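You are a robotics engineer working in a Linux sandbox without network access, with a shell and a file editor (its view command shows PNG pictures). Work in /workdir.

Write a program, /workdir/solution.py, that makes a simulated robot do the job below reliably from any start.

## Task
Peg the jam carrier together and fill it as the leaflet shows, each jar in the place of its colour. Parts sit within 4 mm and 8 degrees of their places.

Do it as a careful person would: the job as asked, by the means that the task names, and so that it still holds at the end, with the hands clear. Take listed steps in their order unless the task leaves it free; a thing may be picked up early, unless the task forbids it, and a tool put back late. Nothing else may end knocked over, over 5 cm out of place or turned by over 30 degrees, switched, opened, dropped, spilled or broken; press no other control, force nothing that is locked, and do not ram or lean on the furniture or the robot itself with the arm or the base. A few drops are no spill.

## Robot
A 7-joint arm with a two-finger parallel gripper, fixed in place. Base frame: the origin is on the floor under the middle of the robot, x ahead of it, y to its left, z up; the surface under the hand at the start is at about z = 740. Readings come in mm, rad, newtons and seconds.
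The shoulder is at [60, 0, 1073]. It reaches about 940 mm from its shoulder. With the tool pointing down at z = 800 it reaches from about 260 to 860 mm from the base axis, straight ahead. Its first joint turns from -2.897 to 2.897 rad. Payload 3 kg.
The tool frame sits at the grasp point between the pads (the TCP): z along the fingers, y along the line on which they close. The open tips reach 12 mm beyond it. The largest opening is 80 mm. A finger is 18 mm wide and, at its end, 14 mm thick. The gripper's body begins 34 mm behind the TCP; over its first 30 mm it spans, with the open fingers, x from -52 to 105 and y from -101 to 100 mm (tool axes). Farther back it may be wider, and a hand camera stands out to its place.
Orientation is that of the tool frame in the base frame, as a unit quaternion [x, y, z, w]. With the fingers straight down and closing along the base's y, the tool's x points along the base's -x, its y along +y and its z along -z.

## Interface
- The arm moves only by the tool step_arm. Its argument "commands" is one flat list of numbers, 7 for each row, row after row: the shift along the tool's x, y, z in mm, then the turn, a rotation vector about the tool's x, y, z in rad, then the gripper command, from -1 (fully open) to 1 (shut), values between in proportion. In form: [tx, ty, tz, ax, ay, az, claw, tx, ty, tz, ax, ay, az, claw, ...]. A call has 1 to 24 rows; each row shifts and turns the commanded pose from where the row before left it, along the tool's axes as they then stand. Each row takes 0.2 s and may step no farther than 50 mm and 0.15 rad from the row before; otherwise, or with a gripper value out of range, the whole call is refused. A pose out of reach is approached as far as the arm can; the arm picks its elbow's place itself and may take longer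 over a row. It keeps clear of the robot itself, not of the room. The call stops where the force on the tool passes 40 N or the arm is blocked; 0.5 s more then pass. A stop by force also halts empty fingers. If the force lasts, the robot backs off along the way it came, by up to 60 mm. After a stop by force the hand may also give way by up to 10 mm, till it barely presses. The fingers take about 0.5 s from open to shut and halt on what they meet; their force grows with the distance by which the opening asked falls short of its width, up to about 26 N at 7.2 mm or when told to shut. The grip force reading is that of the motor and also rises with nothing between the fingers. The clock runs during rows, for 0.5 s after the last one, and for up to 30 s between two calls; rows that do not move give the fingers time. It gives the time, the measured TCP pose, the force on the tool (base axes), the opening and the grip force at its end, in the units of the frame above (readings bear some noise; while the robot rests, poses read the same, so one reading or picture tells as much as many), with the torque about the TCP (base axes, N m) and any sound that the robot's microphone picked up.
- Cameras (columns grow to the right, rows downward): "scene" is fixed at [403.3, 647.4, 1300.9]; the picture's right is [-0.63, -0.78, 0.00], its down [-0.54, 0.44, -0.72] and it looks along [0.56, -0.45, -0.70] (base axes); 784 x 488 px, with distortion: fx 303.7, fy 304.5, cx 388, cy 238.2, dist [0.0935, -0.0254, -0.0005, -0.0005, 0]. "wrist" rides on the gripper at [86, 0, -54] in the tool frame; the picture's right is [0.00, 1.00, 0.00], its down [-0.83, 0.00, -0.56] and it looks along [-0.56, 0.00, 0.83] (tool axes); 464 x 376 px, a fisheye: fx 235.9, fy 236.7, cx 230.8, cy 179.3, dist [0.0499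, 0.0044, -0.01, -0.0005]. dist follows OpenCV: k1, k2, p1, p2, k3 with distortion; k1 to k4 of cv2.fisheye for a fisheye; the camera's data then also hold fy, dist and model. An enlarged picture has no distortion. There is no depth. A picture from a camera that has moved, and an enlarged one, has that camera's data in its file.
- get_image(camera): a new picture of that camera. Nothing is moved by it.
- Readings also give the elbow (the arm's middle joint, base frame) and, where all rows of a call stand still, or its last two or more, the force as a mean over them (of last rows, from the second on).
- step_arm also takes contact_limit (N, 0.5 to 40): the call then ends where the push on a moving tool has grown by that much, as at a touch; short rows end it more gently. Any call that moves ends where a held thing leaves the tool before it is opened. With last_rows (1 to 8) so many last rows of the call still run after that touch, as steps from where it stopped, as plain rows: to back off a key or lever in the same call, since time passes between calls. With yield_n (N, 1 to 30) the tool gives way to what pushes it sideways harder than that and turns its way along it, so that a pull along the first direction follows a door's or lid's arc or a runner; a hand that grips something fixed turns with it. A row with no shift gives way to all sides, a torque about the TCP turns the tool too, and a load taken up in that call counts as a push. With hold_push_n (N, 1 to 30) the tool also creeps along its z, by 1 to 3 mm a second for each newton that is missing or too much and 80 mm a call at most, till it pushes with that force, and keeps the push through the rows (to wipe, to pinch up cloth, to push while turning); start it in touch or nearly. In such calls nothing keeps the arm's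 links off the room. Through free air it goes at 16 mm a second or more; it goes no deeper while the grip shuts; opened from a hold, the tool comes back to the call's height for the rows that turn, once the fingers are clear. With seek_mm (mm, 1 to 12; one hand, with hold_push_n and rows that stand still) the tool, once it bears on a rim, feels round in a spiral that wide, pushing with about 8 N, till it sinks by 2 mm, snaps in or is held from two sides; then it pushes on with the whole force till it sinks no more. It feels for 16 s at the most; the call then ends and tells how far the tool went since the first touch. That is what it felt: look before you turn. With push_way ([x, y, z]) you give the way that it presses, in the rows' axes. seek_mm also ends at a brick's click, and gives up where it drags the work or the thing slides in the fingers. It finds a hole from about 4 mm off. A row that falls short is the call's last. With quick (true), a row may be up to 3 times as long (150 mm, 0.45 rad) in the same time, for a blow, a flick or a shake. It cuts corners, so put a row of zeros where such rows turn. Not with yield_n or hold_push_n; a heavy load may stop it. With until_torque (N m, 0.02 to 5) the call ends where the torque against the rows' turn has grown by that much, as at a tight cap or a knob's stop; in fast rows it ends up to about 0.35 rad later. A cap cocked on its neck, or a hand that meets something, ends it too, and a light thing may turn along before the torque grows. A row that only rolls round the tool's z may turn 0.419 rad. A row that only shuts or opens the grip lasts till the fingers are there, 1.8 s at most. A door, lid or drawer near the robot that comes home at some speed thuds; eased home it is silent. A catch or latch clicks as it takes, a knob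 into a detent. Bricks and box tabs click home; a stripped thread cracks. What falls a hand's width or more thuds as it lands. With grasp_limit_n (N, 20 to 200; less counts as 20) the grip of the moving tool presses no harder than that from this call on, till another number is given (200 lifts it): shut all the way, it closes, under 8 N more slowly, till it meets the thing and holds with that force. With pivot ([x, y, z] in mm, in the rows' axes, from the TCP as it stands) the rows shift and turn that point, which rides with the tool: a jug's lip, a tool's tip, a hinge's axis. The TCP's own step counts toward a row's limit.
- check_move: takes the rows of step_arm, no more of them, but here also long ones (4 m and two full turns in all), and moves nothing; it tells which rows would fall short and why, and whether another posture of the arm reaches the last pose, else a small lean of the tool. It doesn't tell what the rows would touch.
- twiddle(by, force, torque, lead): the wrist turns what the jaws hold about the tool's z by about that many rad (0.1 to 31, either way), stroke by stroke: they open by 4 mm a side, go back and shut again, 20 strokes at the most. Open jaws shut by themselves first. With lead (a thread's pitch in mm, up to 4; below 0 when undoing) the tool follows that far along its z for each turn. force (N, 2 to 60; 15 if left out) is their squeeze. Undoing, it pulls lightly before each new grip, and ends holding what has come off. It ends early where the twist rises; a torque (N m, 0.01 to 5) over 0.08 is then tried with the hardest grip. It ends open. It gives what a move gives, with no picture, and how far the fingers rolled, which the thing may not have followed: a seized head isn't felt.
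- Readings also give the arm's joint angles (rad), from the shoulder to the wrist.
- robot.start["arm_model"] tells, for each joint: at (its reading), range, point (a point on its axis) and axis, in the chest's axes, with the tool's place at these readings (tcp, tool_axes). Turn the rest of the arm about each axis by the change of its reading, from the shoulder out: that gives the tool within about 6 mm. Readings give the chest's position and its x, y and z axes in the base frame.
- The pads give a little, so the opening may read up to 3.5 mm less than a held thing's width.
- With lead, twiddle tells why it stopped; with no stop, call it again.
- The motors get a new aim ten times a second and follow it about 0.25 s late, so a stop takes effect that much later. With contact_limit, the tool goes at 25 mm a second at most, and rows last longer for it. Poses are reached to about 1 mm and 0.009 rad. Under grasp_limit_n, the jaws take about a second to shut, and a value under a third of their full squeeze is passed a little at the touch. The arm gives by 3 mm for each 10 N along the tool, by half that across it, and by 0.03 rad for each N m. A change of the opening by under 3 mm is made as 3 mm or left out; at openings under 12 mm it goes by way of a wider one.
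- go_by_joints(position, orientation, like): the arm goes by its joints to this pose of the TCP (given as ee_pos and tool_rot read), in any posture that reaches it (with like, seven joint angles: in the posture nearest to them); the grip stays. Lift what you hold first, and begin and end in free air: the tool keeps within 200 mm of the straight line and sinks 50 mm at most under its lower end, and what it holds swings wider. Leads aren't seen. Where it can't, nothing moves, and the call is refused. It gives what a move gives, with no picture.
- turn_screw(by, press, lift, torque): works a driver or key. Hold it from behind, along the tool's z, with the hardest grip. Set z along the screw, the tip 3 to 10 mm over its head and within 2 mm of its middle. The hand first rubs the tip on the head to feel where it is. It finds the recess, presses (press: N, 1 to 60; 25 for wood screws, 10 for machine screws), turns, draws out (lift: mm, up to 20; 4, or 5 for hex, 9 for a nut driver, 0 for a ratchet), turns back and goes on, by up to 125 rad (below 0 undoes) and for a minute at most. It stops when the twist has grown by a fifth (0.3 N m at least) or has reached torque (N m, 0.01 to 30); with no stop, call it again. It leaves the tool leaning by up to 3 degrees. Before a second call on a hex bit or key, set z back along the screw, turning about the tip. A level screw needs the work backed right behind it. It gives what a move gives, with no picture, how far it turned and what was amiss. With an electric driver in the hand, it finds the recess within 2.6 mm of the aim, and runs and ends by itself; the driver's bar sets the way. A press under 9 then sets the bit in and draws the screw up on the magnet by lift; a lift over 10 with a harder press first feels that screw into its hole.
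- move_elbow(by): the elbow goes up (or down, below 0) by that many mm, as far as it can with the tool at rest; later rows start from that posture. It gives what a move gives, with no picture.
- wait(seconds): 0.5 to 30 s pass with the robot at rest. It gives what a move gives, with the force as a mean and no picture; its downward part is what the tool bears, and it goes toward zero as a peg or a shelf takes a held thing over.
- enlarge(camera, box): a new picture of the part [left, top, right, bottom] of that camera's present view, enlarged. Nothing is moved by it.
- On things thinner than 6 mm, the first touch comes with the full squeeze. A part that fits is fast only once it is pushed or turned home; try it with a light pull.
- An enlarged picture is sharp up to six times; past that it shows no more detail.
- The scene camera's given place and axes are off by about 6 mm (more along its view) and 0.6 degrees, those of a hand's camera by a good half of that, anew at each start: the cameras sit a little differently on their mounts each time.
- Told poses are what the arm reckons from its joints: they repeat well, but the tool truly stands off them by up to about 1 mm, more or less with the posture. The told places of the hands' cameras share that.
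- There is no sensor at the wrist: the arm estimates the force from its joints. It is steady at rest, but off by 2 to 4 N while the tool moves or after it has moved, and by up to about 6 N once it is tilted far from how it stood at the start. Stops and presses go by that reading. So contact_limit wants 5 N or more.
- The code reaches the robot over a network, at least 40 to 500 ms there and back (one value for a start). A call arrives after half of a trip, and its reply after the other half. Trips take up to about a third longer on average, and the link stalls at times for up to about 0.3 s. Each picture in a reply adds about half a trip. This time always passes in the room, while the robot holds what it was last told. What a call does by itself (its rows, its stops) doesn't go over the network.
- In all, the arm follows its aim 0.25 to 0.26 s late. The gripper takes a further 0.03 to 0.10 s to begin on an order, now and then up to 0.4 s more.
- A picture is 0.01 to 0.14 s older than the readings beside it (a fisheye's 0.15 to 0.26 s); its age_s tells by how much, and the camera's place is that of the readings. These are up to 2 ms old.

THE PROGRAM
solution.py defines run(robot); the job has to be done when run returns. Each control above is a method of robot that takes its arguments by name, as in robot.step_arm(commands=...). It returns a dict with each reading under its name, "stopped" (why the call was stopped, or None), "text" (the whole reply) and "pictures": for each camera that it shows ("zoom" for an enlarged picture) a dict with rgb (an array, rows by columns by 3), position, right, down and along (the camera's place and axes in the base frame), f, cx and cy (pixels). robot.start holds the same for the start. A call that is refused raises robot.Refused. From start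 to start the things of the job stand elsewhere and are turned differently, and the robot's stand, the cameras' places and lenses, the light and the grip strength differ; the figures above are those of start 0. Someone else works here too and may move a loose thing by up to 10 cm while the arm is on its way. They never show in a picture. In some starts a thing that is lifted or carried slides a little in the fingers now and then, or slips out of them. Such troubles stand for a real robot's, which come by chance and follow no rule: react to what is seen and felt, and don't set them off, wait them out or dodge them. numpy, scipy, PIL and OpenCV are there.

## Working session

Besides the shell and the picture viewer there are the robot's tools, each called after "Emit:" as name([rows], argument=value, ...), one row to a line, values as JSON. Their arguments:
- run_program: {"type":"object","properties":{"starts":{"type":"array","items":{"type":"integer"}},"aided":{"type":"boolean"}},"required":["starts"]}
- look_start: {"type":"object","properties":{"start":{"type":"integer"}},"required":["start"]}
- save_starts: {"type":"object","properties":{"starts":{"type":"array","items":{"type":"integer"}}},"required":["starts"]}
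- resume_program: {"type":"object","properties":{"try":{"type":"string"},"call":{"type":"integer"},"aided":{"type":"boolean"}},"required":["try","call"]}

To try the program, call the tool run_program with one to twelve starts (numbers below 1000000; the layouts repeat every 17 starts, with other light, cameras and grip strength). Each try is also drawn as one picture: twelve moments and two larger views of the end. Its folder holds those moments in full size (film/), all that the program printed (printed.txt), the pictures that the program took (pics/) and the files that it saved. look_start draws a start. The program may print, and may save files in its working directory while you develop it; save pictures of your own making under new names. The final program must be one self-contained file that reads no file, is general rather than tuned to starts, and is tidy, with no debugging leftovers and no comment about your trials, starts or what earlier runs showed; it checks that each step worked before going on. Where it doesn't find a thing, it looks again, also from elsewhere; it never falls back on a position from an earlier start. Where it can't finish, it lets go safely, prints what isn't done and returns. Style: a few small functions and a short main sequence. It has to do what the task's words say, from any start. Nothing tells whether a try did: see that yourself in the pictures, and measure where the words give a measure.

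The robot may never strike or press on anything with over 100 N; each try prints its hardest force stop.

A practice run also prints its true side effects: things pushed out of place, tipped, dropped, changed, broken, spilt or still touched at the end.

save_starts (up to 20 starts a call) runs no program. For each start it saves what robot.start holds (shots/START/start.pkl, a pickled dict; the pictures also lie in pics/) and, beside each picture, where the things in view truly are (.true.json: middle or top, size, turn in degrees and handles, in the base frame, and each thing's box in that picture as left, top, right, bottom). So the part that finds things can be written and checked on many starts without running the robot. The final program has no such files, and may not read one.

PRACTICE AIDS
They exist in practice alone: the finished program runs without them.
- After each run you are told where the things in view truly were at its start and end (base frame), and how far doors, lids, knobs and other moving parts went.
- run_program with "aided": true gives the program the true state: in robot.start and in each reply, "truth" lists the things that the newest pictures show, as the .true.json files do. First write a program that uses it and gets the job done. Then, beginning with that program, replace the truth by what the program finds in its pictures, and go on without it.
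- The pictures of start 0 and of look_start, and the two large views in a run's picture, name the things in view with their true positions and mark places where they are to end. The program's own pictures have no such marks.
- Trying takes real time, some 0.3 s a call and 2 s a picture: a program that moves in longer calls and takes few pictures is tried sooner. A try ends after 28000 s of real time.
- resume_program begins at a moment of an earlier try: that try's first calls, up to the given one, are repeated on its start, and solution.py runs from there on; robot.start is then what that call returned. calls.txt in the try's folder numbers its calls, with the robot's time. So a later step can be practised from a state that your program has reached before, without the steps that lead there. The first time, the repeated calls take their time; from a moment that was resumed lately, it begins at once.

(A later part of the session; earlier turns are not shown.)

View /tmp/a.jpg

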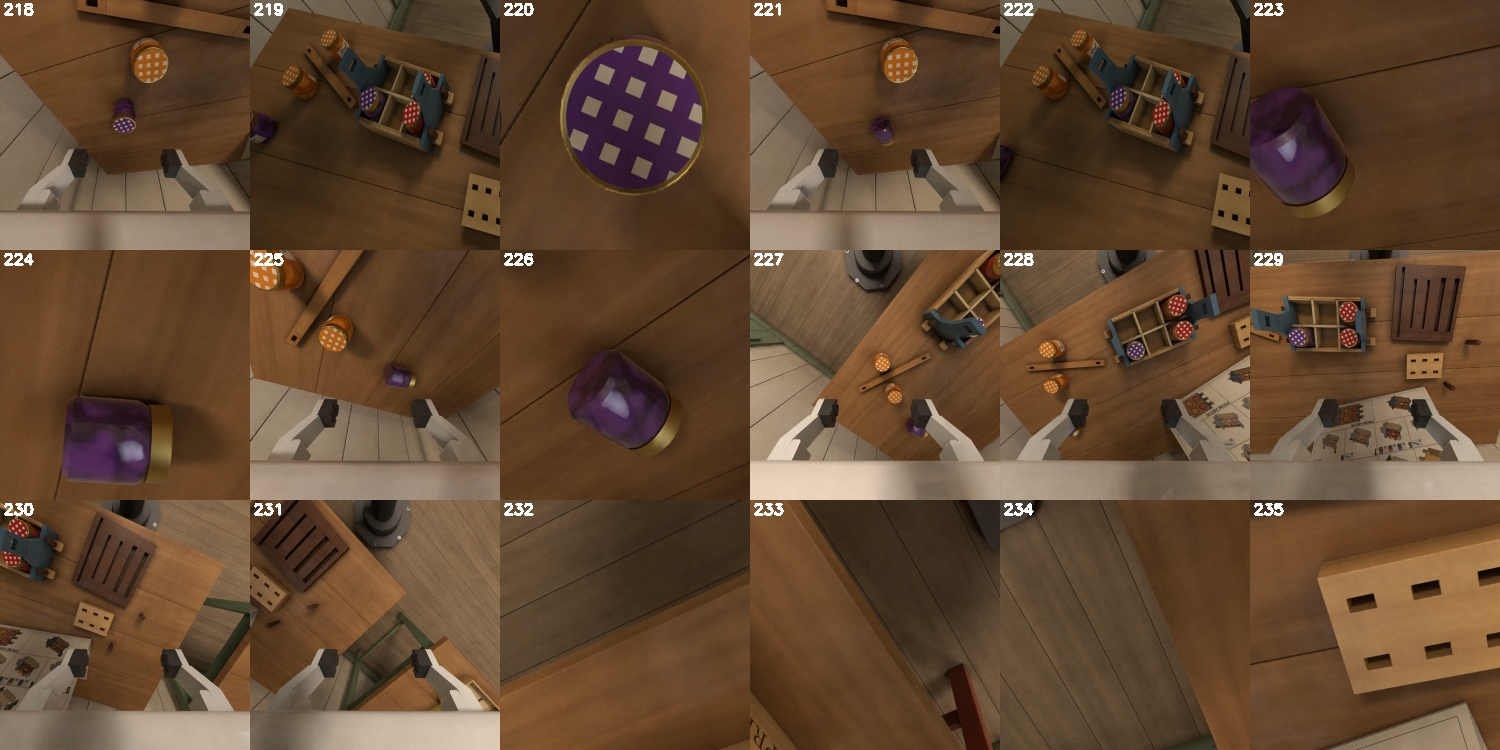

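```bash
cd /workdir/dev; ls; wc -l p*.py
```

```text
base.py
build.sh
clean.py
core.py
data.py
dbg.py
dg.sh
drop.py
dumps.py
e1.py
e2.py
e3.py
e4.py
e5.py
ed.py
env.sh
f1.pkl
f1.py
f2.py
hooks.py
lint.py
m.py
mp.py
old
p1_geom.py
p2_view.py
p3_arm.py
p4_cell.py
p5_find.py
p6_plan.py
p7_look.py
p8_main.py
pv.py
rp.py
shapefit.py
surv0.pkl
surv1.pkl
surv10.pkl
surv11.pkl
surv12.pkl
surv13.pkl
surv14.pkl
surv15.pkl
surv16.pkl
surv2.pkl
surv3.pkl
surv4.pkl
surv5.pkl
surv6.pkl
surv7.pkl
surv8.pkl
surv9.pkl
t1.py
t10.py
t11.py
t12.py
t13.py
t14.py
t15.py
t16.py
t17.py
t18.py
t19.py
t2.py
t20.py
t21.py
t22.py
t23.py
t24.py
t25.py
t26.py
t27.py
t28.py
t29.py
t3.py
t30.py
t31.py
t32.py
t33.py
t34.py
t35.py
t36.py
t37.py
t38.py
t39.py
t4.py
t40.py
t41.py
t42.py
t43.py
t44.py
t5.py
t6.py
t7.py
t8.py
t9.py
util.py
x.py
x_drag.py
  367 p1_geom.py
  217 p2_view.py
  165 p3_arm.py
  130 p4_cell.py
   79 p5_find.py
  152 p6_plan.py
  356 p7_look.py
  319 p8_main.py
   13 pv.py
 1798 total
04:00 launching run 024 (aided, base flow)
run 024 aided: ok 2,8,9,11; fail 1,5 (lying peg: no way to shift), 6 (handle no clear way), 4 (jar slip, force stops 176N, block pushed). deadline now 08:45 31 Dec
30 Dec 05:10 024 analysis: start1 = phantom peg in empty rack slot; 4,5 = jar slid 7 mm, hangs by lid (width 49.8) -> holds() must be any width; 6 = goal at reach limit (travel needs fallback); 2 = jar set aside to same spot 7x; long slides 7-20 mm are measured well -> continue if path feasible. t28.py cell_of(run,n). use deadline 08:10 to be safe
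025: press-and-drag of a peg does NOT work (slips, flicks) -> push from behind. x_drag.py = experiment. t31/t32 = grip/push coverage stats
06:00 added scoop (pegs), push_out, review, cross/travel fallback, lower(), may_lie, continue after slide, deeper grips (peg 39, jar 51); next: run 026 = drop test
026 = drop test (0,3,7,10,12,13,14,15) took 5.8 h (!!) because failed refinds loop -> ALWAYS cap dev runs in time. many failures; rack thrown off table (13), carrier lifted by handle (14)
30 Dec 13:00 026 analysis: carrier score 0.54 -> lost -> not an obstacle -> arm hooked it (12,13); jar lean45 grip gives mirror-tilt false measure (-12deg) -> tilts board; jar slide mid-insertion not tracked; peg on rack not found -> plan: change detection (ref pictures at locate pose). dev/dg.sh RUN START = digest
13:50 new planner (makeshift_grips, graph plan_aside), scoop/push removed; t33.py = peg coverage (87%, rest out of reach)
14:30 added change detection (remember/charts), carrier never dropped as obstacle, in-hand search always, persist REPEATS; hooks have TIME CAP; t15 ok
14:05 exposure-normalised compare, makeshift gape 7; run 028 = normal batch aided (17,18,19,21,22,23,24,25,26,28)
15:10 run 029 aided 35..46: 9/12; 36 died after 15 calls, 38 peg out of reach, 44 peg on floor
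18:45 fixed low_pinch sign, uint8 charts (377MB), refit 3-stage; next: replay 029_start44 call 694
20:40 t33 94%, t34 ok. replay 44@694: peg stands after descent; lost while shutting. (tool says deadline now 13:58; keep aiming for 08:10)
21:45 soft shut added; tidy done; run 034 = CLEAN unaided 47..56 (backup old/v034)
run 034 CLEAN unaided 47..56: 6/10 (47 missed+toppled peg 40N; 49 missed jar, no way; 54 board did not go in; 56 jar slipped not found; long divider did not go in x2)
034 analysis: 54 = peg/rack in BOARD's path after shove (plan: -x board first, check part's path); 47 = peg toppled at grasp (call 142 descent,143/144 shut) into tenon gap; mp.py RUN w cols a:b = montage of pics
```

```bash
cd /workdir/dev; cat p1_geom.py p2_view.py p3_arm.py
```

```text
"""Pegs the jam carrier together and fills it, in the order of the leaflet.

Parts are found and measured by fitting their edges in pictures of the wrist camera.
Lengths are in mm, angles in rad; a pose is a 4 x 4 matrix in the base frame.
"""
from collections import namedtuple
from contextlib import suppress
from itertools import product
from types import SimpleNamespace

import cv2
import numpy as np
from scipy.ndimage import gaussian_filter1d
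from scipy.spatial import ConvexHull, KDTree
from scipy.spatial.transform import Rotation

TABLE = 740.0
X, Y, Z = np.eye(3)
rad = np.radians
inv = np.linalg.inv
norm = np.linalg.norm


# ---------------------------------------------------------------- poses

def pose(place=(0, 0, 0), axes=np.eye(3)):
    matrix = np.eye(4)
    matrix[:3, :3], matrix[:3, 3] = axes, place
    return matrix


def shift(x=0.0, y=0.0, z=0.0):
    return pose((x, y, z))


def turn(vector):
    return pose(axes=Rotation.from_rotvec(vector).as_matrix())


DOWN = pose(axes=np.diag([-1.0, 1.0, -1.0]))
QUARTER = turn(Z * np.pi / 2)


def on_table(x, y, yaw=0.0):
    return shift(x, y, TABLE) @ turn(Z * yaw)


def spins(count):
    return [turn(Z * 2 * np.pi * k / count) for k in range(count)]


def apply(matrix, points):
    return np.asarray(points, float) @ matrix[:3, :3].T + matrix[:3, 3]


def unit(vectors):
    return vectors / (norm(vectors, axis=-1, keepdims=True) + 1e-12)


def rotvec(matrix):
    return Rotation.from_matrix(matrix[:3, :3]).as_rotvec()


def wrap(angle):
    return (angle + np.pi) % (2 * np.pi) - np.pi


def bearing(vector):
    return np.arctan2(vector[1], vector[0])


def heading(angle):
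    return np.array([np.cos(angle), np.sin(angle), 0.0])


def blend(a, b, share):
    """The pose that lies that share of the way from a to b."""
    axes = (a @ turn(rotvec(inv(a) @ b) * share))[:3, :3]
    return pose(a[:3, 3] + (b - a)[:3, 3] * share, axes)


# ---------------------------------------------------------------- shapes

def loft(axis, start, first, end, second):
    """A convex piece between two rectangles (low, high, low, high) that lie across an axis."""
    return np.array([np.insert([rect[i], rect[j]], axis, level)
                     for level, rect in ((start, np.float64(first)), (end, np.float64(second)))
                     for i, j in ((0, 2), (1, 2), (1, 3), (0, 3))])


def box(x0, x1, y0, y1, z0, z1):
    return loft(2, z0, (x0, x1, y0, y1), z1, (x0, x1, y0, y1))


def mirrored(pieces, axis):
    return pieces + [piece * (1 - 2 * np.eye(3)[axis]) for piece in pieces]


def tongue(start, y, half, z):
    """A chamfered tenon with a peg hole, as on the trough and at the ends of the handle."""
    low, high, top = y - half, y + half, z + 12
    return [box(start, 114.5, low, high, z, top), box(130.5, 142.5, low, high, z, top),
            box(114.5, 130.5, low, y - 4.5, z, top), box(114.5, 130.5, y + 4.5, high, z, top),
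            loft(0, 142.5, (low, high, z, top), 146, (low + 2, high - 2, z + 1.8, top - 1.8))]


class Shape:
    """A union of convex pieces, with points along its edges and over its faces; a slender one knows its long axis."""
    EDGES = ((0, 1), (1, 2), (2, 3), (3, 0), (4, 5), (5, 6), (6, 7), (7, 4),
             (0, 4), (1, 5), (2, 6), (3, 7))
    FACES = np.array([(0, 1, 2, 3), (4, 5, 6, 7), (0, 1, 5, 4), (1, 2, 6, 5), (2, 3, 7, 6), (3, 0, 4, 7)])

    def __init__(self, pieces, step=3.0, mesh=5.0, samples=None):
        self.pieces = np.array(pieces)
        self.corners = self.pieces.reshape(-1, 3)
        self.bounds = np.array([self.corners.min(0), self.corners.max(0)])
        self.middle, size = self.bounds.mean(0), np.ptp(self.bounds, axis=0)
        self.lengthwise = 1.0 * (size > 3.8 * np.median(size))
        self.radius = norm(self.corners - self.middle, axis=1).max()
        faces = self.pieces[:, self.FACES]
        normals = unit(np.cross(faces[:, :, 2] - faces[:, :, 0], faces[:, :, 3] - faces[:, :, 1]))
        outward = faces.mean(2) - self.pieces.mean(1)[:, None]
        self.normals = normals * np.sign((normals * outward).sum(-1))[..., None]
        self.offsets = (self.normals * faces.mean(2)).sum(-1)
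        self.points, self.tangents, self.skin = samples or (*self.edge_points(step), self.face_points(mesh))

    def edge_points(self, step):
        points, tangents = [], []
        for piece, (i, j) in product(self.pieces, self.EDGES):
            length = norm(piece[j] - piece[i])
            count = int(min(length, 20 + length / 3) / step + 0.4)
            points += [piece[i] + (piece[j] - piece[i]) * (k + 0.5) / count for k in range(count)]
            tangents += [unit(piece[j] - piece[i])] * count
        points, tangents = np.array(points), np.array(tangents)
        across = unit(np.cross(tangents, (0.31, 0.57, 0.76)))
        angles = (np.arange(24)[:, None, None] + 0.37) * np.pi / 12
        ring = points + 0.2 * (across * np.cos(angles) + np.cross(tangents, across) * np.sin(angles))
        solid = (self.depth(ring) < 0).sum(0)
        real = (solid != 12) & (solid < 23)
        return points[real], tangents[real]

    def face_points(self, mesh):
        points = []
        for a, b, c, d in self.pieces[:, self.FACES].reshape(-1, 4, 3):
            u = np.linspace(0, 1, int(norm(b - a) / mesh) + 2)[:, None, None]
            v = np.linspace(0, 1, int(norm(d - a) / mesh) + 2)[None, :, None]
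            points += list(((a + (b - a) * u) * (1 - v) + (d + (c - d) * u) * v).reshape(-1, 3))
        points = np.array(points)[self.depth(np.array(points)) > -1]
        return points[np.unique(np.round(points / (0.6 * mesh)), axis=0, return_index=True)[1]]

    def edges(self, eye):
        """The points that may show as edges from an eye, and their directions."""
        return self.points, self.tangents

    def heights(self, points):
        flat = points @ self.normals.reshape(-1, 3).T
        return flat.reshape(points.shape[:-1] + self.offsets.shape) - self.offsets

    def depth(self, points):
        """How far, at least, points lie outside the shape; below zero inside."""
        return self.heights(points).max(-1).min(-1)

    def hides(self, points, eye):
        """Whether the shape lies between each point and the eye."""
        near = self.heights(points) + 0.05
        slope = self.heights(eye) + 0.05 - near
        cut = -near / np.where(abs(slope) < 1e-9, 1e-9, slope)
        enter = np.where(slope <= -1e-9, cut, 0).max(-1)
        leave = np.where(slope > -1e-9, cut, 1).min(-1)
        return (np.maximum(enter, 0) < np.minimum(leave, 1)).any(-1)


def joined(members):
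    """One shape made of several (shape, pose) pairs."""
    pieces, *samples = map(np.concatenate, zip(*[
        (apply(place, shape.pieces), apply(place, shape.points), shape.tangents @ place[:3, :3].T,
         apply(place, shape.skin)) for shape, place in members]))
    return Shape(pieces, samples=samples)


def trough_shape():
    quarter = tongue(102, 45, 13, 12) + [box(38.6, 102, 67, 71, 24, 60)]
    side = mirrored(quarter, 0) + [box(-102, 102, 71, 77, 0, 60), box(-31.4, 31.4, 67, 71, 24, 60)]
    return Shape(mirrored(side, 1) + [box(-102, 102, -71, 71, 12, 24)])


def board_shape():
    strips = [(-77, 77, 0, 11.4), (-31.4, 31.4, 11.4, 24.6), (58.6, 77, 11.4, 24.6), (-77, -58.6, 11.4, 24.6),
              (-77, 77, 24.6, 60), (-21, 21, 100, 131.4), (11.6, 21, 131.4, 144.6),
              (-21, -11.6, 131.4, 144.6), (-21, 21, 144.6, 162)]
    return Shape([box(-6, 6, *strip) for strip in strips] + [loft(2, 60, (-6, 6, -40, 40), 100, (-6, 6, -21, 21))])


class Jar(Shape):
    """Eight-sided to keep clear of; round to look at, with a lid's two rims, a soft foot and straight sides."""
    RIM = np.array([heading(angle) for angle in np.arange(96) * np.pi / 48])
    SIDE = [(27.2, z) for z in np.arange(7, 45, 2.0)] + [(25.1, z) for z in np.arange(55, 65, 2.0)]

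    def __init__(self):
        super().__init__([apply(turn(Z * (k + 0.5) * np.pi / 4), box(-r, r, -0.414 * r, 0.414 * r, low, high))
                          for r, low, high in ((25, 0, 52), (22.9, 52, 65.8)) for k in range(4)])
        self.points, self.tangents = self.edges(1e4 * (X + Z))

    def edges(self, eye):
        rim, around, ring = self.RIM, np.cross(Z, self.RIM), self.RIM * 23.3 + 4.4 * Z
        outward = unit(np.cross(around, ring - eye))
        foot = ring + 4 * outward * np.sign((outward * (rim - Z)).sum(1))[:, None]
        sides = [heading(bearing(eye) + way * np.arccos(r / max(r, norm(eye[:2])))) * r + z * Z
                 for r, z in self.SIDE for way in (1, -1)]
        return (np.vstack([rim * 25 + 66 * Z, rim * 25.1 + 53.5 * Z, foot, sides]),
                np.vstack([around, around, around, [Z] * len(sides)]))


TROUGH = trough_shape()
BOARD = board_shape()
JAR = Jar()
HANDLE = Shape(mirrored(tongue(0, 0, 11, 0), 0), 2.0)
SHORT = Shape(mirrored([box(-3, 3, 3.5, 70.4, 18, 36)], 1) + [box(-3, 3, -70.4, 70.4, 0, 18)], 2.0)
LONG = Shape(mirrored([box(-3, 3, 38.5, 101, 0, 18)], 1)
             + [box(-3, 3, -31.5, 31.5, 0, 18), box(-3, 3, -101, 101, 18, 36)], 2.0)
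PEG = Shape([box(-7, 7, -7, 7, 22.4, 52.1), box(-7.2, 7.2, -3.9, 3.9, 6, 22.4),
             loft(2, 0, (-4.8, 4.8, -2.1, 2.1), 6, (-7.2, 7.2, -3.9, 3.9))], 1.5, 4.0)
TABLETOP = Shape([box(-651, 651, -358, 358, -30, 0)], 5.0, 200.0)
RACK = Shape([box(-104, 104, -110, 110, 0, 16)], 3.0, 10.0)
BLOCK = Shape([box(-62, 62, -44, 44, 0, 26)], 3.0, 8.0)
LEAFLET = Shape([loft(2, 0, (-210, 210, 0, 192), 266, (-210, 210, 152, 155))], 4.0, 14.0)
PALM = Shape([box(-21, 21, -101, 101, -105, -34)], 20.0, 20.0)
HAND = Shape([*PALM.pieces, box(-32, 32, -32, 32, -110, -84),
              box(-52, -20, -18, 18, -85, -43), box(73, 112, -16, 16, -86, -46),
              loft(0, 30, (-7, 7, -106, -90), 85, (-7, 7, -84, -68)),
              box(-46, 46, -46, 90, -135, -105), box(-56, 56, -56, 56, -290, -135)], 20.0, 20.0)
FINGER = Shape([box(-9, 9, 0, 14, -10, 11), loft(2, -10, (-10, 10, 3, 16), -22, (-10.5, 10.5, 12, 27)),
                box(-10.5, 10.5, 12, 27, -34, -22)], 3.0, 20.0)


def hand_parts(tool, opening):
    """The shapes and poses of the gripper's body and fingers."""
    return [(HAND, tool)] + [(FINGER, tool @ turn(Z * side) @ shift(y=opening / 2)) for side in (0, np.pi)]


# ---------------------------------------------------------------- parts and the leaflet's steps

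def pinch(x, z, lean=0, flip=0):
    """A grip that closes along y, the hand leaning toward +x; unflipped, its camera is toward -x."""
    return shift(x, 0, z) @ turn(Y * rad(lean)) @ DOWN @ turn(Z * np.pi * flip)


def edge_pinch(half, z, lean, flip=0):
    """A leaning pinch whose fingers end just short of the far face of a part so thick."""
    return pinch(9 * np.cos(rad(lean)) + 11 * np.sin(rad(lean)) - half + 1.3, z, lean, flip)


def low_pinch(x, floor, lean, flip=0):
    """A leaning pinch whose fingers end just above a level."""
    return pinch(x, floor + 9 * abs(np.sin(rad(lean))) + 11 * np.cos(rad(lean)) + 1.5, lean, flip)


def tipped(shape, axis):
    """How a shape lies on the table after a quarter turn about one of its level axes."""
    over = turn(axis * np.pi / 2)
    return shift(*-apply(over, shape.middle)[:2], -apply(over, shape.corners)[:, 2].min()) @ over


def righting_grips(half):
    """Grips by which a divider that lies flat is stood on its end, and from there on its foot."""
    flat = pose((0, 0, 18), np.column_stack([Y, Z, X]))
    return ([Grip(flat @ low_pinch(half - 20, -3, lean, flip), 36, 4) for lean, flip in product((0, 25, 35), FLIPS)]
            + [Grip(QUARTER @ pinch(half - 16, 25, 45), 6, 4)])


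def around(size, first=X, second=Y):
    return [shift(*size * way) for way in (first, -first, second, -second)]


class Grip(namedtuple("Grip", "pose width cost gape", defaults=[13.0])):
    """The tool's pose in a part's frame, the part's width there, a drawback, and how much wider the fingers open."""

    @property
    def opening(self):
        return self.width + self.gape


FLIPS = (0, 1)


class Kind:
    """What a sort of thing looks like and how it is handled.

    Turns leave it looking the same; rests are its ways to lie on the table, the handiest first;
    the route is the poses, relative to its seat, through which it goes in;
    probes are the small offsets with which it feels for an opening that it has missed;
    play is how far, along each axis, it can lie off its seat.
    """

    def __init__(self, name, shape, turns=2, tips=(), grips=(), route=(), probes=(), play=(0.5, 0.5, 8)):
        self.name, self.shape, self.grips = name, shape, grips
        self.route, self.probes, self.play = [*route, pose()], probes, np.array(play)
        self.turns, self.rests = spins(turns), [pose()] + [tipped(shape, axis) for axis in tips]


TROUGHS = Kind(
    "trough", TROUGH, turns=1,
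    grips=[Grip(shift(y=y) @ pinch(0, 40, 0, flip), 10, 0) for y, flip in product((-72, 72), FLIPS)])
BOARDS = Kind(
    "end board", BOARD, tips=[Y],
    grips=[Grip(pinch(0, 151), 42, 0), Grip(edge_pinch(6, 148, 45, 1), 42, 4), Grip(edge_pinch(6, 148, 68), 42, 5),
           Grip(edge_pinch(6, 112, 90), 42, 6)],
    route=[shift(48, 0, 176), shift(48, 0, 0.4), shift(30, 0, 0.4)], play=(8, 0.5, 0.5),
    probes=[shift(z=-1), shift(y=2), shift(y=-2), shift(z=1.5)])
PEGS = Kind(
    "peg", PEG, tips=[X, Y],
    grips=[Grip(spin @ edge_pinch(7.3, 39 + 4 * (lean == 41), lean, flip), 14.6, lean / 40 + 0.4 * (1 - flip))
           for spin in spins(4)[:2] for lean, flip in [*product((0, 20, 30, 41, 90), FLIPS), (55, 0), (68, 0)]]
    + [Grip(spin @ pinch(0, 39, lean), 20, 3) for spin, lean in product(spins(8)[1:4:2], (20, 35, 50))],
    route=[shift(20, 0, 90), shift(20, 0, 26), shift(0.5, 0, 25), shift(z=13)], probes=around(2.2))
SHORTS = Kind(
    "short divider", SHORT, tips=[X, Y],
    grips=[Grip(QUARTER @ pinch(53, 29, 0, flip), 6, flip / 2) for flip in FLIPS] + righting_grips(70.4),
    route=[shift(z=150), shift(z=39), shift(z=24)], probes=around(1))
LONGS = Kind(
    "long divider", LONG, tips=[X, Y], grips=[Grip(QUARTER @ pinch(22, 29), 6, 0)] + righting_grips(101),
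    route=[shift(z=150) @ turn(Z * 0.5), shift(z=41) @ turn(Z * 0.4), shift(z=39), shift(z=20), shift(z=8)],
    probes=around(1))
JARS = Kind(
    "jar", JAR, turns=24, tips=[Y],
    grips=[Grip(pinch(0, 54 if lean else 51, lean), 54, abs(lean) / 15) for lean in (0, 15, -15, 30, -30, 45, -45, 60)]
    + [Grip(shift(8) @ pinch(0, 30, 90, flip), 54, 5) for flip in FLIPS],
    route=[shift(z=100), shift(z=40)], probes=around(3.5), play=(8, 8, 0.5))
HANDLES = Kind(
    "handle", HANDLE, tips=[X],
    grips=[Grip(low_pinch(130, 0.6, 7, 1), 22, 0)]
    + [Grip(low_pinch(x, 0.6, lean, flip), 22, lean / 30) for x in (70, 0)
       for lean, flip in ((0, 0), (0, 1), (15, 0), (30, 0), (45, 0))]
    + [Grip(shift(z=6) @ turn(X * -np.pi / 2) @ low_pinch(x, -7, lean), 12, 3)
       for x, lean in product((0, 70), (0, 25))],
    route=[shift(272, 0, 45), shift(265), shift(248), shift(140), shift(49), shift(19)], play=(8, 0.5, 0.5),
< truncated lines 337-461 >
...read by some pixels."""
    smooth = cv2.GaussianBlur(tones, (0, 0), 0.9)
    gx, gy = cv2.Sobel(smooth, -1, 1, 0) / 8, cv2.Sobel(smooth, -1, 0, 1) / 8
    xx, xy, yy = (np.einsum("ijk,ijk->ij", a, b) for a, b in ((gx, gx), (gx, gy), (gy, gy)))
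    slopes = [np.sqrt(abs(c * c * xx + 2 * c * s * xy + s * s * yy))
              for c, s, _ in np.float32([heading(k * np.pi / 8) for k in range(8)])]
    levels = [np.maximum(0, slopes[k] - 1.5 * slopes[k - 4]) ** 2 for k in range(8)]
    return np.array([cv2.dilate(cv2.GaussianBlur(level / (level + 12), (0, 0), 0.7), np.ones((2 * spread + 1,) * 2))
                     for level in levels])


def sector(normals):
    return np.round(bearing(normals.T) * 8 / np.pi).astype(int) % 8


def told_pose(picture):
    axes = np.column_stack([picture["right"], picture["down"], picture["along"]])
    return pose(picture["position"], Rotation.from_matrix(axes).as_matrix())


def edge_planes(view, shape, place, blockers, reach, offset=0.0):
    """Pairs visible edge points with planes through the camera and the picture's edges."""
    points, pixels, normals = view.outline(shape, place, blockers)
    if len(points) < 4:
        return np.zeros((0, 3)), np.zeros((0, 3)), np.zeros(0), np.zeros(0)
    scale = view.pixel_mm(points.mean(0))
    steps, strength = view.nearest_edges(pixels + offset, normals, max(1.5, reach / scale))
    found = pixels + offset + normals * steps[:, None]
    planes = unit(np.cross(view.rays(found), view.rays(found + normals[:, ::-1] * (1, -1))))
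    misses = ((points - view.camera[:3, 3]) * planes).sum(1)
    return points, planes, misses, np.clip((strength - 2) / 6, 0, 1)


def levers(points, planes, frame):
    """How the misses change as the points shift along, and turn about, the axes of a frame."""
    axes = frame[:3, :3]
    return np.hstack([planes @ axes, np.cross(points - frame[:3, 3], planes) @ axes])


def robust_step(jacobian, misses, weights, scale, spread, so_far):
    """A least-squares step that ignores outliers and keeps the total within a prior spread."""
    prior, step = (1.0 / np.asarray(spread, float)) ** 2, np.zeros(len(spread))
    for widen in (4, 2, 1, 1, 1):
        trust = weights / (1 + ((misses + jacobian @ step) / (scale * widen)) ** 2)
        weighted = jacobian.T * trust
        step = -np.linalg.solve(weighted @ jacobian + np.diag(prior), weighted @ misses + prior * so_far)
    return step


def nudge(step):
    return shift(*step[:3]) @ turn(step[3:6])


STANDING = (20, 20, 1e-3, 1e-5, 1e-5, 0.3)


def fit(shape, place, views, blockers=(), spread=STANDING, frame=None, reaches=(3, 2, 1.2, 0.8)):
    """Refines a pose; the spread tells how freely it may move in the frame's axes.

    Returns the pose and the share of its visible edges that the pictures bear out;
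    on a slender shape, the edges that fix it lengthwise count as much as all the others.
    """
    frame = pose(place[:3, 3]) if frame is None else frame
    start, total = place, np.zeros(6)
    for reach in reaches:
        points, planes, misses, weights = map(np.concatenate, zip(
            *[edge_planes(view, shape, place, blockers, reach) for view in views]))
        if len(points) < 12:
            return start, 0.0
        jacobian = levers(points, planes, frame)
        step = robust_step(jacobian, misses, weights, reach / 4, spread, total)
        total += step
        place = frame @ nudge(total) @ inv(frame) @ start
    borne = weights * (abs(misses + jacobian @ step) < max(0.8, 0.8 * views[0].pixel_mm(place[:3, 3])))
    share, across = borne.sum() / max(len(points), 40), (planes @ place[:3, :3] @ shape.lengthwise) ** 2
    return place, min(share, (share + (borne @ across + 2 * share) / (across.sum() + 2)) / 2)


def slides(radius, step, first=X, second=Y):
    """Shifts on a grid within a disc."""
    line = np.arange(-(radius // step), radius // step + 1) * step
    return np.array([a * first + b * second for a in line for b in line if np.hypot(a, b) <= radius])


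def search(shape, guesses, views, moves, step, blockers=(), most=200):
    """Tries each guessed pose with each shift; returns each guess at its best shift, best first."""
    scores, counts = np.zeros((len(guesses), len(moves))), np.full(len(guesses), 10)
    for view in views:
        maps = None
        for k, guess in enumerate(guesses):
            points, _, normals = view.outline(shape, guess, blockers, most)
            if len(points) < 8:
                continue
            if maps is None:
                maps = edge_maps(view.tones, int(np.clip(step / view.pixel_mm(points.mean(0)) / 2 + 0.3, 0, 8)))
            pixels = np.clip(view.project(points + moves[:, None]) + 0.5, 0, view.size - 1).astype(int)
            scores[k] += maps[sector(normals), pixels[..., 1], pixels[..., 0]].sum(1)
            counts[k] += len(points)
    return [shift(*moves[scores[k].argmax()]) @ guesses[k] for k in np.argsort(-scores.max(1) / counts)]


def yawed(place, angles):
    """The pose turned on the spot about the vertical, by each of the angles."""
    spot = pose(place[:3, 3])
    return [spot @ turn(Z * angle) @ inv(spot) @ place for angle in angles]


def calibrate(mount, shape, place, views):
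    """Finds how the wrist camera truly sits, from pictures of one standing shape; returns that shape's pose."""
    spread, total, start = (4, 4, 4, 0.008, 0.008, 0.008) + STANDING, np.zeros(12), place
    frame, error = pose(start[:3, 3]), mount.pose
    for slide, reach in ((16, 2), (6, 2), (0, 2), (0, 1.5), (0, 1), (0, 0.8)):
        rows = []
        for view in views:
            offset = 0.0
            if slide:
                rough = search(shape, [place], [view], slides(slide, 1.0), 1.0)[0]
                offset = view.project(apply(rough, shape.middle)) - view.project(apply(place, shape.middle))
            points, planes, misses, weights = edge_planes(view, shape, place, (), reach, offset)
            jacobian = np.hstack([-levers(points, planes, view.camera), levers(points, planes, frame)])
            rows.append((jacobian, misses, weights / 4))
        total += robust_step(*map(np.concatenate, zip(*rows)), reach / (1.5 if slide else 4), spread, total)
        mount.pose, place = error @ nudge(total[:6]), frame @ nudge(total[6:]) @ inv(frame) @ start
    return place


# ---------------------------------------------------------------- the arm

FOREARM = 64.0
SWING = 2.25  # the first joint stays this side of the camera post


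class Trouble(Exception):
    """A step did not go as planned."""


def tool_pose(reading):
    return pose(reading["ee_pos"], Rotation.from_quat(reading["tool_rot"]).as_matrix())


class Kinematics:
    """The arm's joint model, to tell beforehand which poses it reaches well."""

    def __init__(self, start):
        model = start["arm_model"]
        chest = pose(start["chest position"], np.transpose(start["chest axes"]))
        self.at, self.limits = np.array(model["at"]), np.array(model["range"]).T
        self.limits[:, 0] = np.clip(self.limits[:, 0], -SWING, SWING)
        self.points, self.axes = apply(chest, model["point"]), unit(np.array(model["axis"]) @ chest[:3, :3].T)
        self.tool, self.shoulder = tool_pose(start), self.points[0]

    def forward(self, joints):
        """Tool poses for rows of joint angles, with each joint's point and axis."""
        motion, points, axes = np.tile(np.eye(4), (len(joints), 1, 1)), [], []
        for point, axis, angles in zip(self.points, self.axes, (joints - self.at).T):
            points.append(motion[:, :3, :3] @ point + motion[:, :3, 3])
            axes.append(motion[:, :3, :3] @ axis)
            hinge = np.tile(np.eye(4), (len(joints), 1, 1))
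            hinge[:, :3, :3] = Rotation.from_rotvec(angles[:, None] * axis).as_matrix()
            hinge[:, :3, 3] = point - hinge[:, :3, :3] @ point
            motion = motion @ hinge
        return motion @ self.tool, np.stack(points, 1), np.stack(axes, 1)

    def solve(self, tools, like=None):
        """Elbow-up joint angles for tool poses, and the strain of each: 0 is easy, inf is out of reach."""
        tools = np.array(tools)
        joints = np.tile([0, 0.2, 0, 2.0, 0, 1.0, 0] if like is None else like, (len(tools), 1))
        if like is None:
            joints[:, 0] = bearing((tools[:, :3, 3] - 200 * tools[:, :3, 2] - self.shoulder).T)
            twist = np.arctan2(-tools[:, 1, 0] - tools[:, 0, 1], tools[:, 1, 1] - tools[:, 0, 0])
            middle = self.limits[:, 6].mean()
            joints[:, 6] = middle + wrap(joints[:, 0] - twist - middle)
        for _ in range(25):
            reached, points, axes = self.forward(joints)
            error = np.hstack([(tools - reached)[:, :3, 3] / 300, Rotation.from_matrix(
                tools[:, :3, :3] @ reached[:, :3, :3].transpose(0, 2, 1)).as_rotvec()])
            columns = np.concatenate([np.cross(axes, reached[:, None, :3, 3] - points) / 300, axes], -1)
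            stiffness = np.diag([1, 1, 30, 1, 1, 1, 1]) * 0.002
            pull = columns @ error[..., None] - (0.004 * joints * np.eye(7)[2])[..., None]
            step = np.linalg.solve(columns @ columns.transpose(0, 2, 1) + stiffness, pull)[..., 0]
            joints = np.clip(joints + np.clip(step, -0.4, 0.4), *self.limits)
        room = np.minimum(joints - self.limits[0], self.limits[1] - joints)
        room[:, 3] = np.minimum(room[:, 3] + 0.06, joints[:, 3] - 0.5)
        strain = (np.clip(1 - room / 0.45, 0, 1) ** 2).sum(1) + 0.1 * joints[:, 4] ** 2
        return joints, np.where((norm(error, axis=1) < 0.006) & (room.min(1) > 0.08), strain, np.inf)

    def forearm(self, joints):
        """Centres of balls, FOREARM in radius, that hold the wrist and the forearm."""
        _, points, axes = self.forward(joints)
        wrist, across, back = points[:, 5], axes[:, 5], unit(points[:, 3] - points[:, 5])
        return np.stack([wrist + side * across + along * back
                         for side, along in product((-60, 0, 60), (0, 80, 170, 260))], 1)


class Arm:
    """Moves the tool along straight lines, keeps track of its aim and takes wrist pictures."""

    def __init__(self, robot):
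        self.robot, self.reading = robot, robot.start
        self.kinematics = Kinematics(robot.start)
        self.aim, self.opening = self.tool, 80.0
        self.lens = robot.start["pictures"]["wrist"]
        self.frame = np.array(self.lens["rgb"].shape[1::-1])
        self.camera = inv(self.tool) @ told_pose(self.lens)
        self.mount = SimpleNamespace(pose=pose())

    @property
    def tool(self):
        return tool_pose(self.reading)

    @property
    def width(self):
        return self.reading["grip_width"]

    @property
    def joints(self):
        return np.array(self.reading["joint angles"])

    def follow(self, poses, pace=30.0, swing=0.12, **options):
        """Runs through poses, at most so many mm and rad a row; returns why it stopped, or None."""
        rows, here, claw = [], self.aim, 1 - self.opening / 40
        for goal in poses:
            count = int(max(norm((goal - here)[:3, 3]) / pace, norm(rotvec(inv(here) @ goal)) / swing)) + 1
            for way in [blend(here, goal, (k + 1) / count) for k in range(count)]:
                step, here = inv(here) @ way, way
                rows.append((way, [*step[:3, 3], *rotvec(step), claw]))
        for first in range(0, len(rows), 24):
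            batch = rows[first:first + 24]
            self.reading = self.robot.step_arm(commands=[float(n) for _, row in batch for n in row], **options)
            self.aim = batch[-1][0]
            if self.reading["stopped"] or norm((self.aim - self.tool)[:3, 3]) > 12:
                self.aim = self.tool
                return self.reading["stopped"] or "it fell short"
        return None

    def go(self, *poses, **options):
        stopped = self.follow(poses, **options)
        if stopped:
            raise Trouble(f"the arm stopped: {stopped}")

    def lower(self, goal):
        """Goes slowly to a pose among the things, ready to stop at a touch."""
        self.go(goal, pace=10, contact_limit=14)

    def swing(self, goal, joints):
        """Goes by the joints to a pose in free air, in stages if it is far round."""
        stages = np.linspace(self.joints, joints, int(abs(joints - self.joints)[:6].max() / 0.9) + 2)[1:]
        for tool, like in zip([*self.kinematics.forward(stages)[0][:-1], goal], stages):
            quaternion = Rotation.from_matrix(tool[:3, :3]).as_quat()
            try:
                self.reading = self.robot.go_by_joints(
                    position=tool[:3, 3].tolist(), orientation=quaternion.tolist(), like=like.tolist())
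            except self.robot.Refused:
                self.go(*self.kinematics.forward(np.linspace(self.joints, like, 10))[0][1:-1], tool)
            self.aim = self.tool if self.reading["stopped"] else tool
            if self.reading["stopped"]:
                raise Trouble(f"the arm stopped: {self.reading['stopped']}")

    def jaws(self, opening, **options):
        self.opening = float(np.clip(opening, 0, 80))
        self.follow([self.aim], **options)
        return self.width

    def shut(self):
        """Shuts the fingers softly, lest they flick a light thing away, and then firmly; returns their opening."""
        self.jaws(0, grasp_limit_n=20)
        return self.jaws(0, grasp_limit_n=200)

    def picture(self, points=None, margin=10):
        """An enlarged wrist picture that holds the points, as far as the lens allows, or the widest one."""
        self.reading = self.robot.wait(seconds=0.5)
        local = np.array([X, Y, -X, -Y]) if points is None else apply(inv(self.tool @ self.camera), points)
        angle = np.arctan2(norm(local[:, :2], axis=1), local[:, 2])[:, None]
        pixels = unit(local[:, :2]) * angle * (1 + self.lens["dist"][0] * angle ** 2) * self.lens["f"]
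        pixels += (self.lens["cx"], self.lens["cy"])
        low, high = np.clip([pixels.min(0) - margin, pixels.max(0) + margin], 2, self.frame - 2)
        half = np.clip(max(high - low) / 2, 36, 170)
        middle = np.clip((low + high) / 2, half + 2, self.frame - half - 2)
        part = [int(n) for n in (*middle - half, *middle + half)]
        picture = self.robot.enlarge(camera="wrist", box=part)["pictures"]["zoom"]
        return View(picture, self.tool, self.width, self.mount)

    def overview(self, points):
        """An enlarged picture of the scene camera that holds the points, as far as it shows them."""
        whole = View(self.robot.start["pictures"]["scene"], self.tool, self.width)
        pixels = whole.project(points)
        part = np.clip([*pixels.min(0) - 20, *pixels.max(0) + 20], (0, 0, 40, 40), [*whole.size - 41, *whole.size - 1])
        picture = self.robot.enlarge(camera="scene", box=[int(n) for n in part])["pictures"]["zoom"]
        return View(picture, self.tool, self.width)
```

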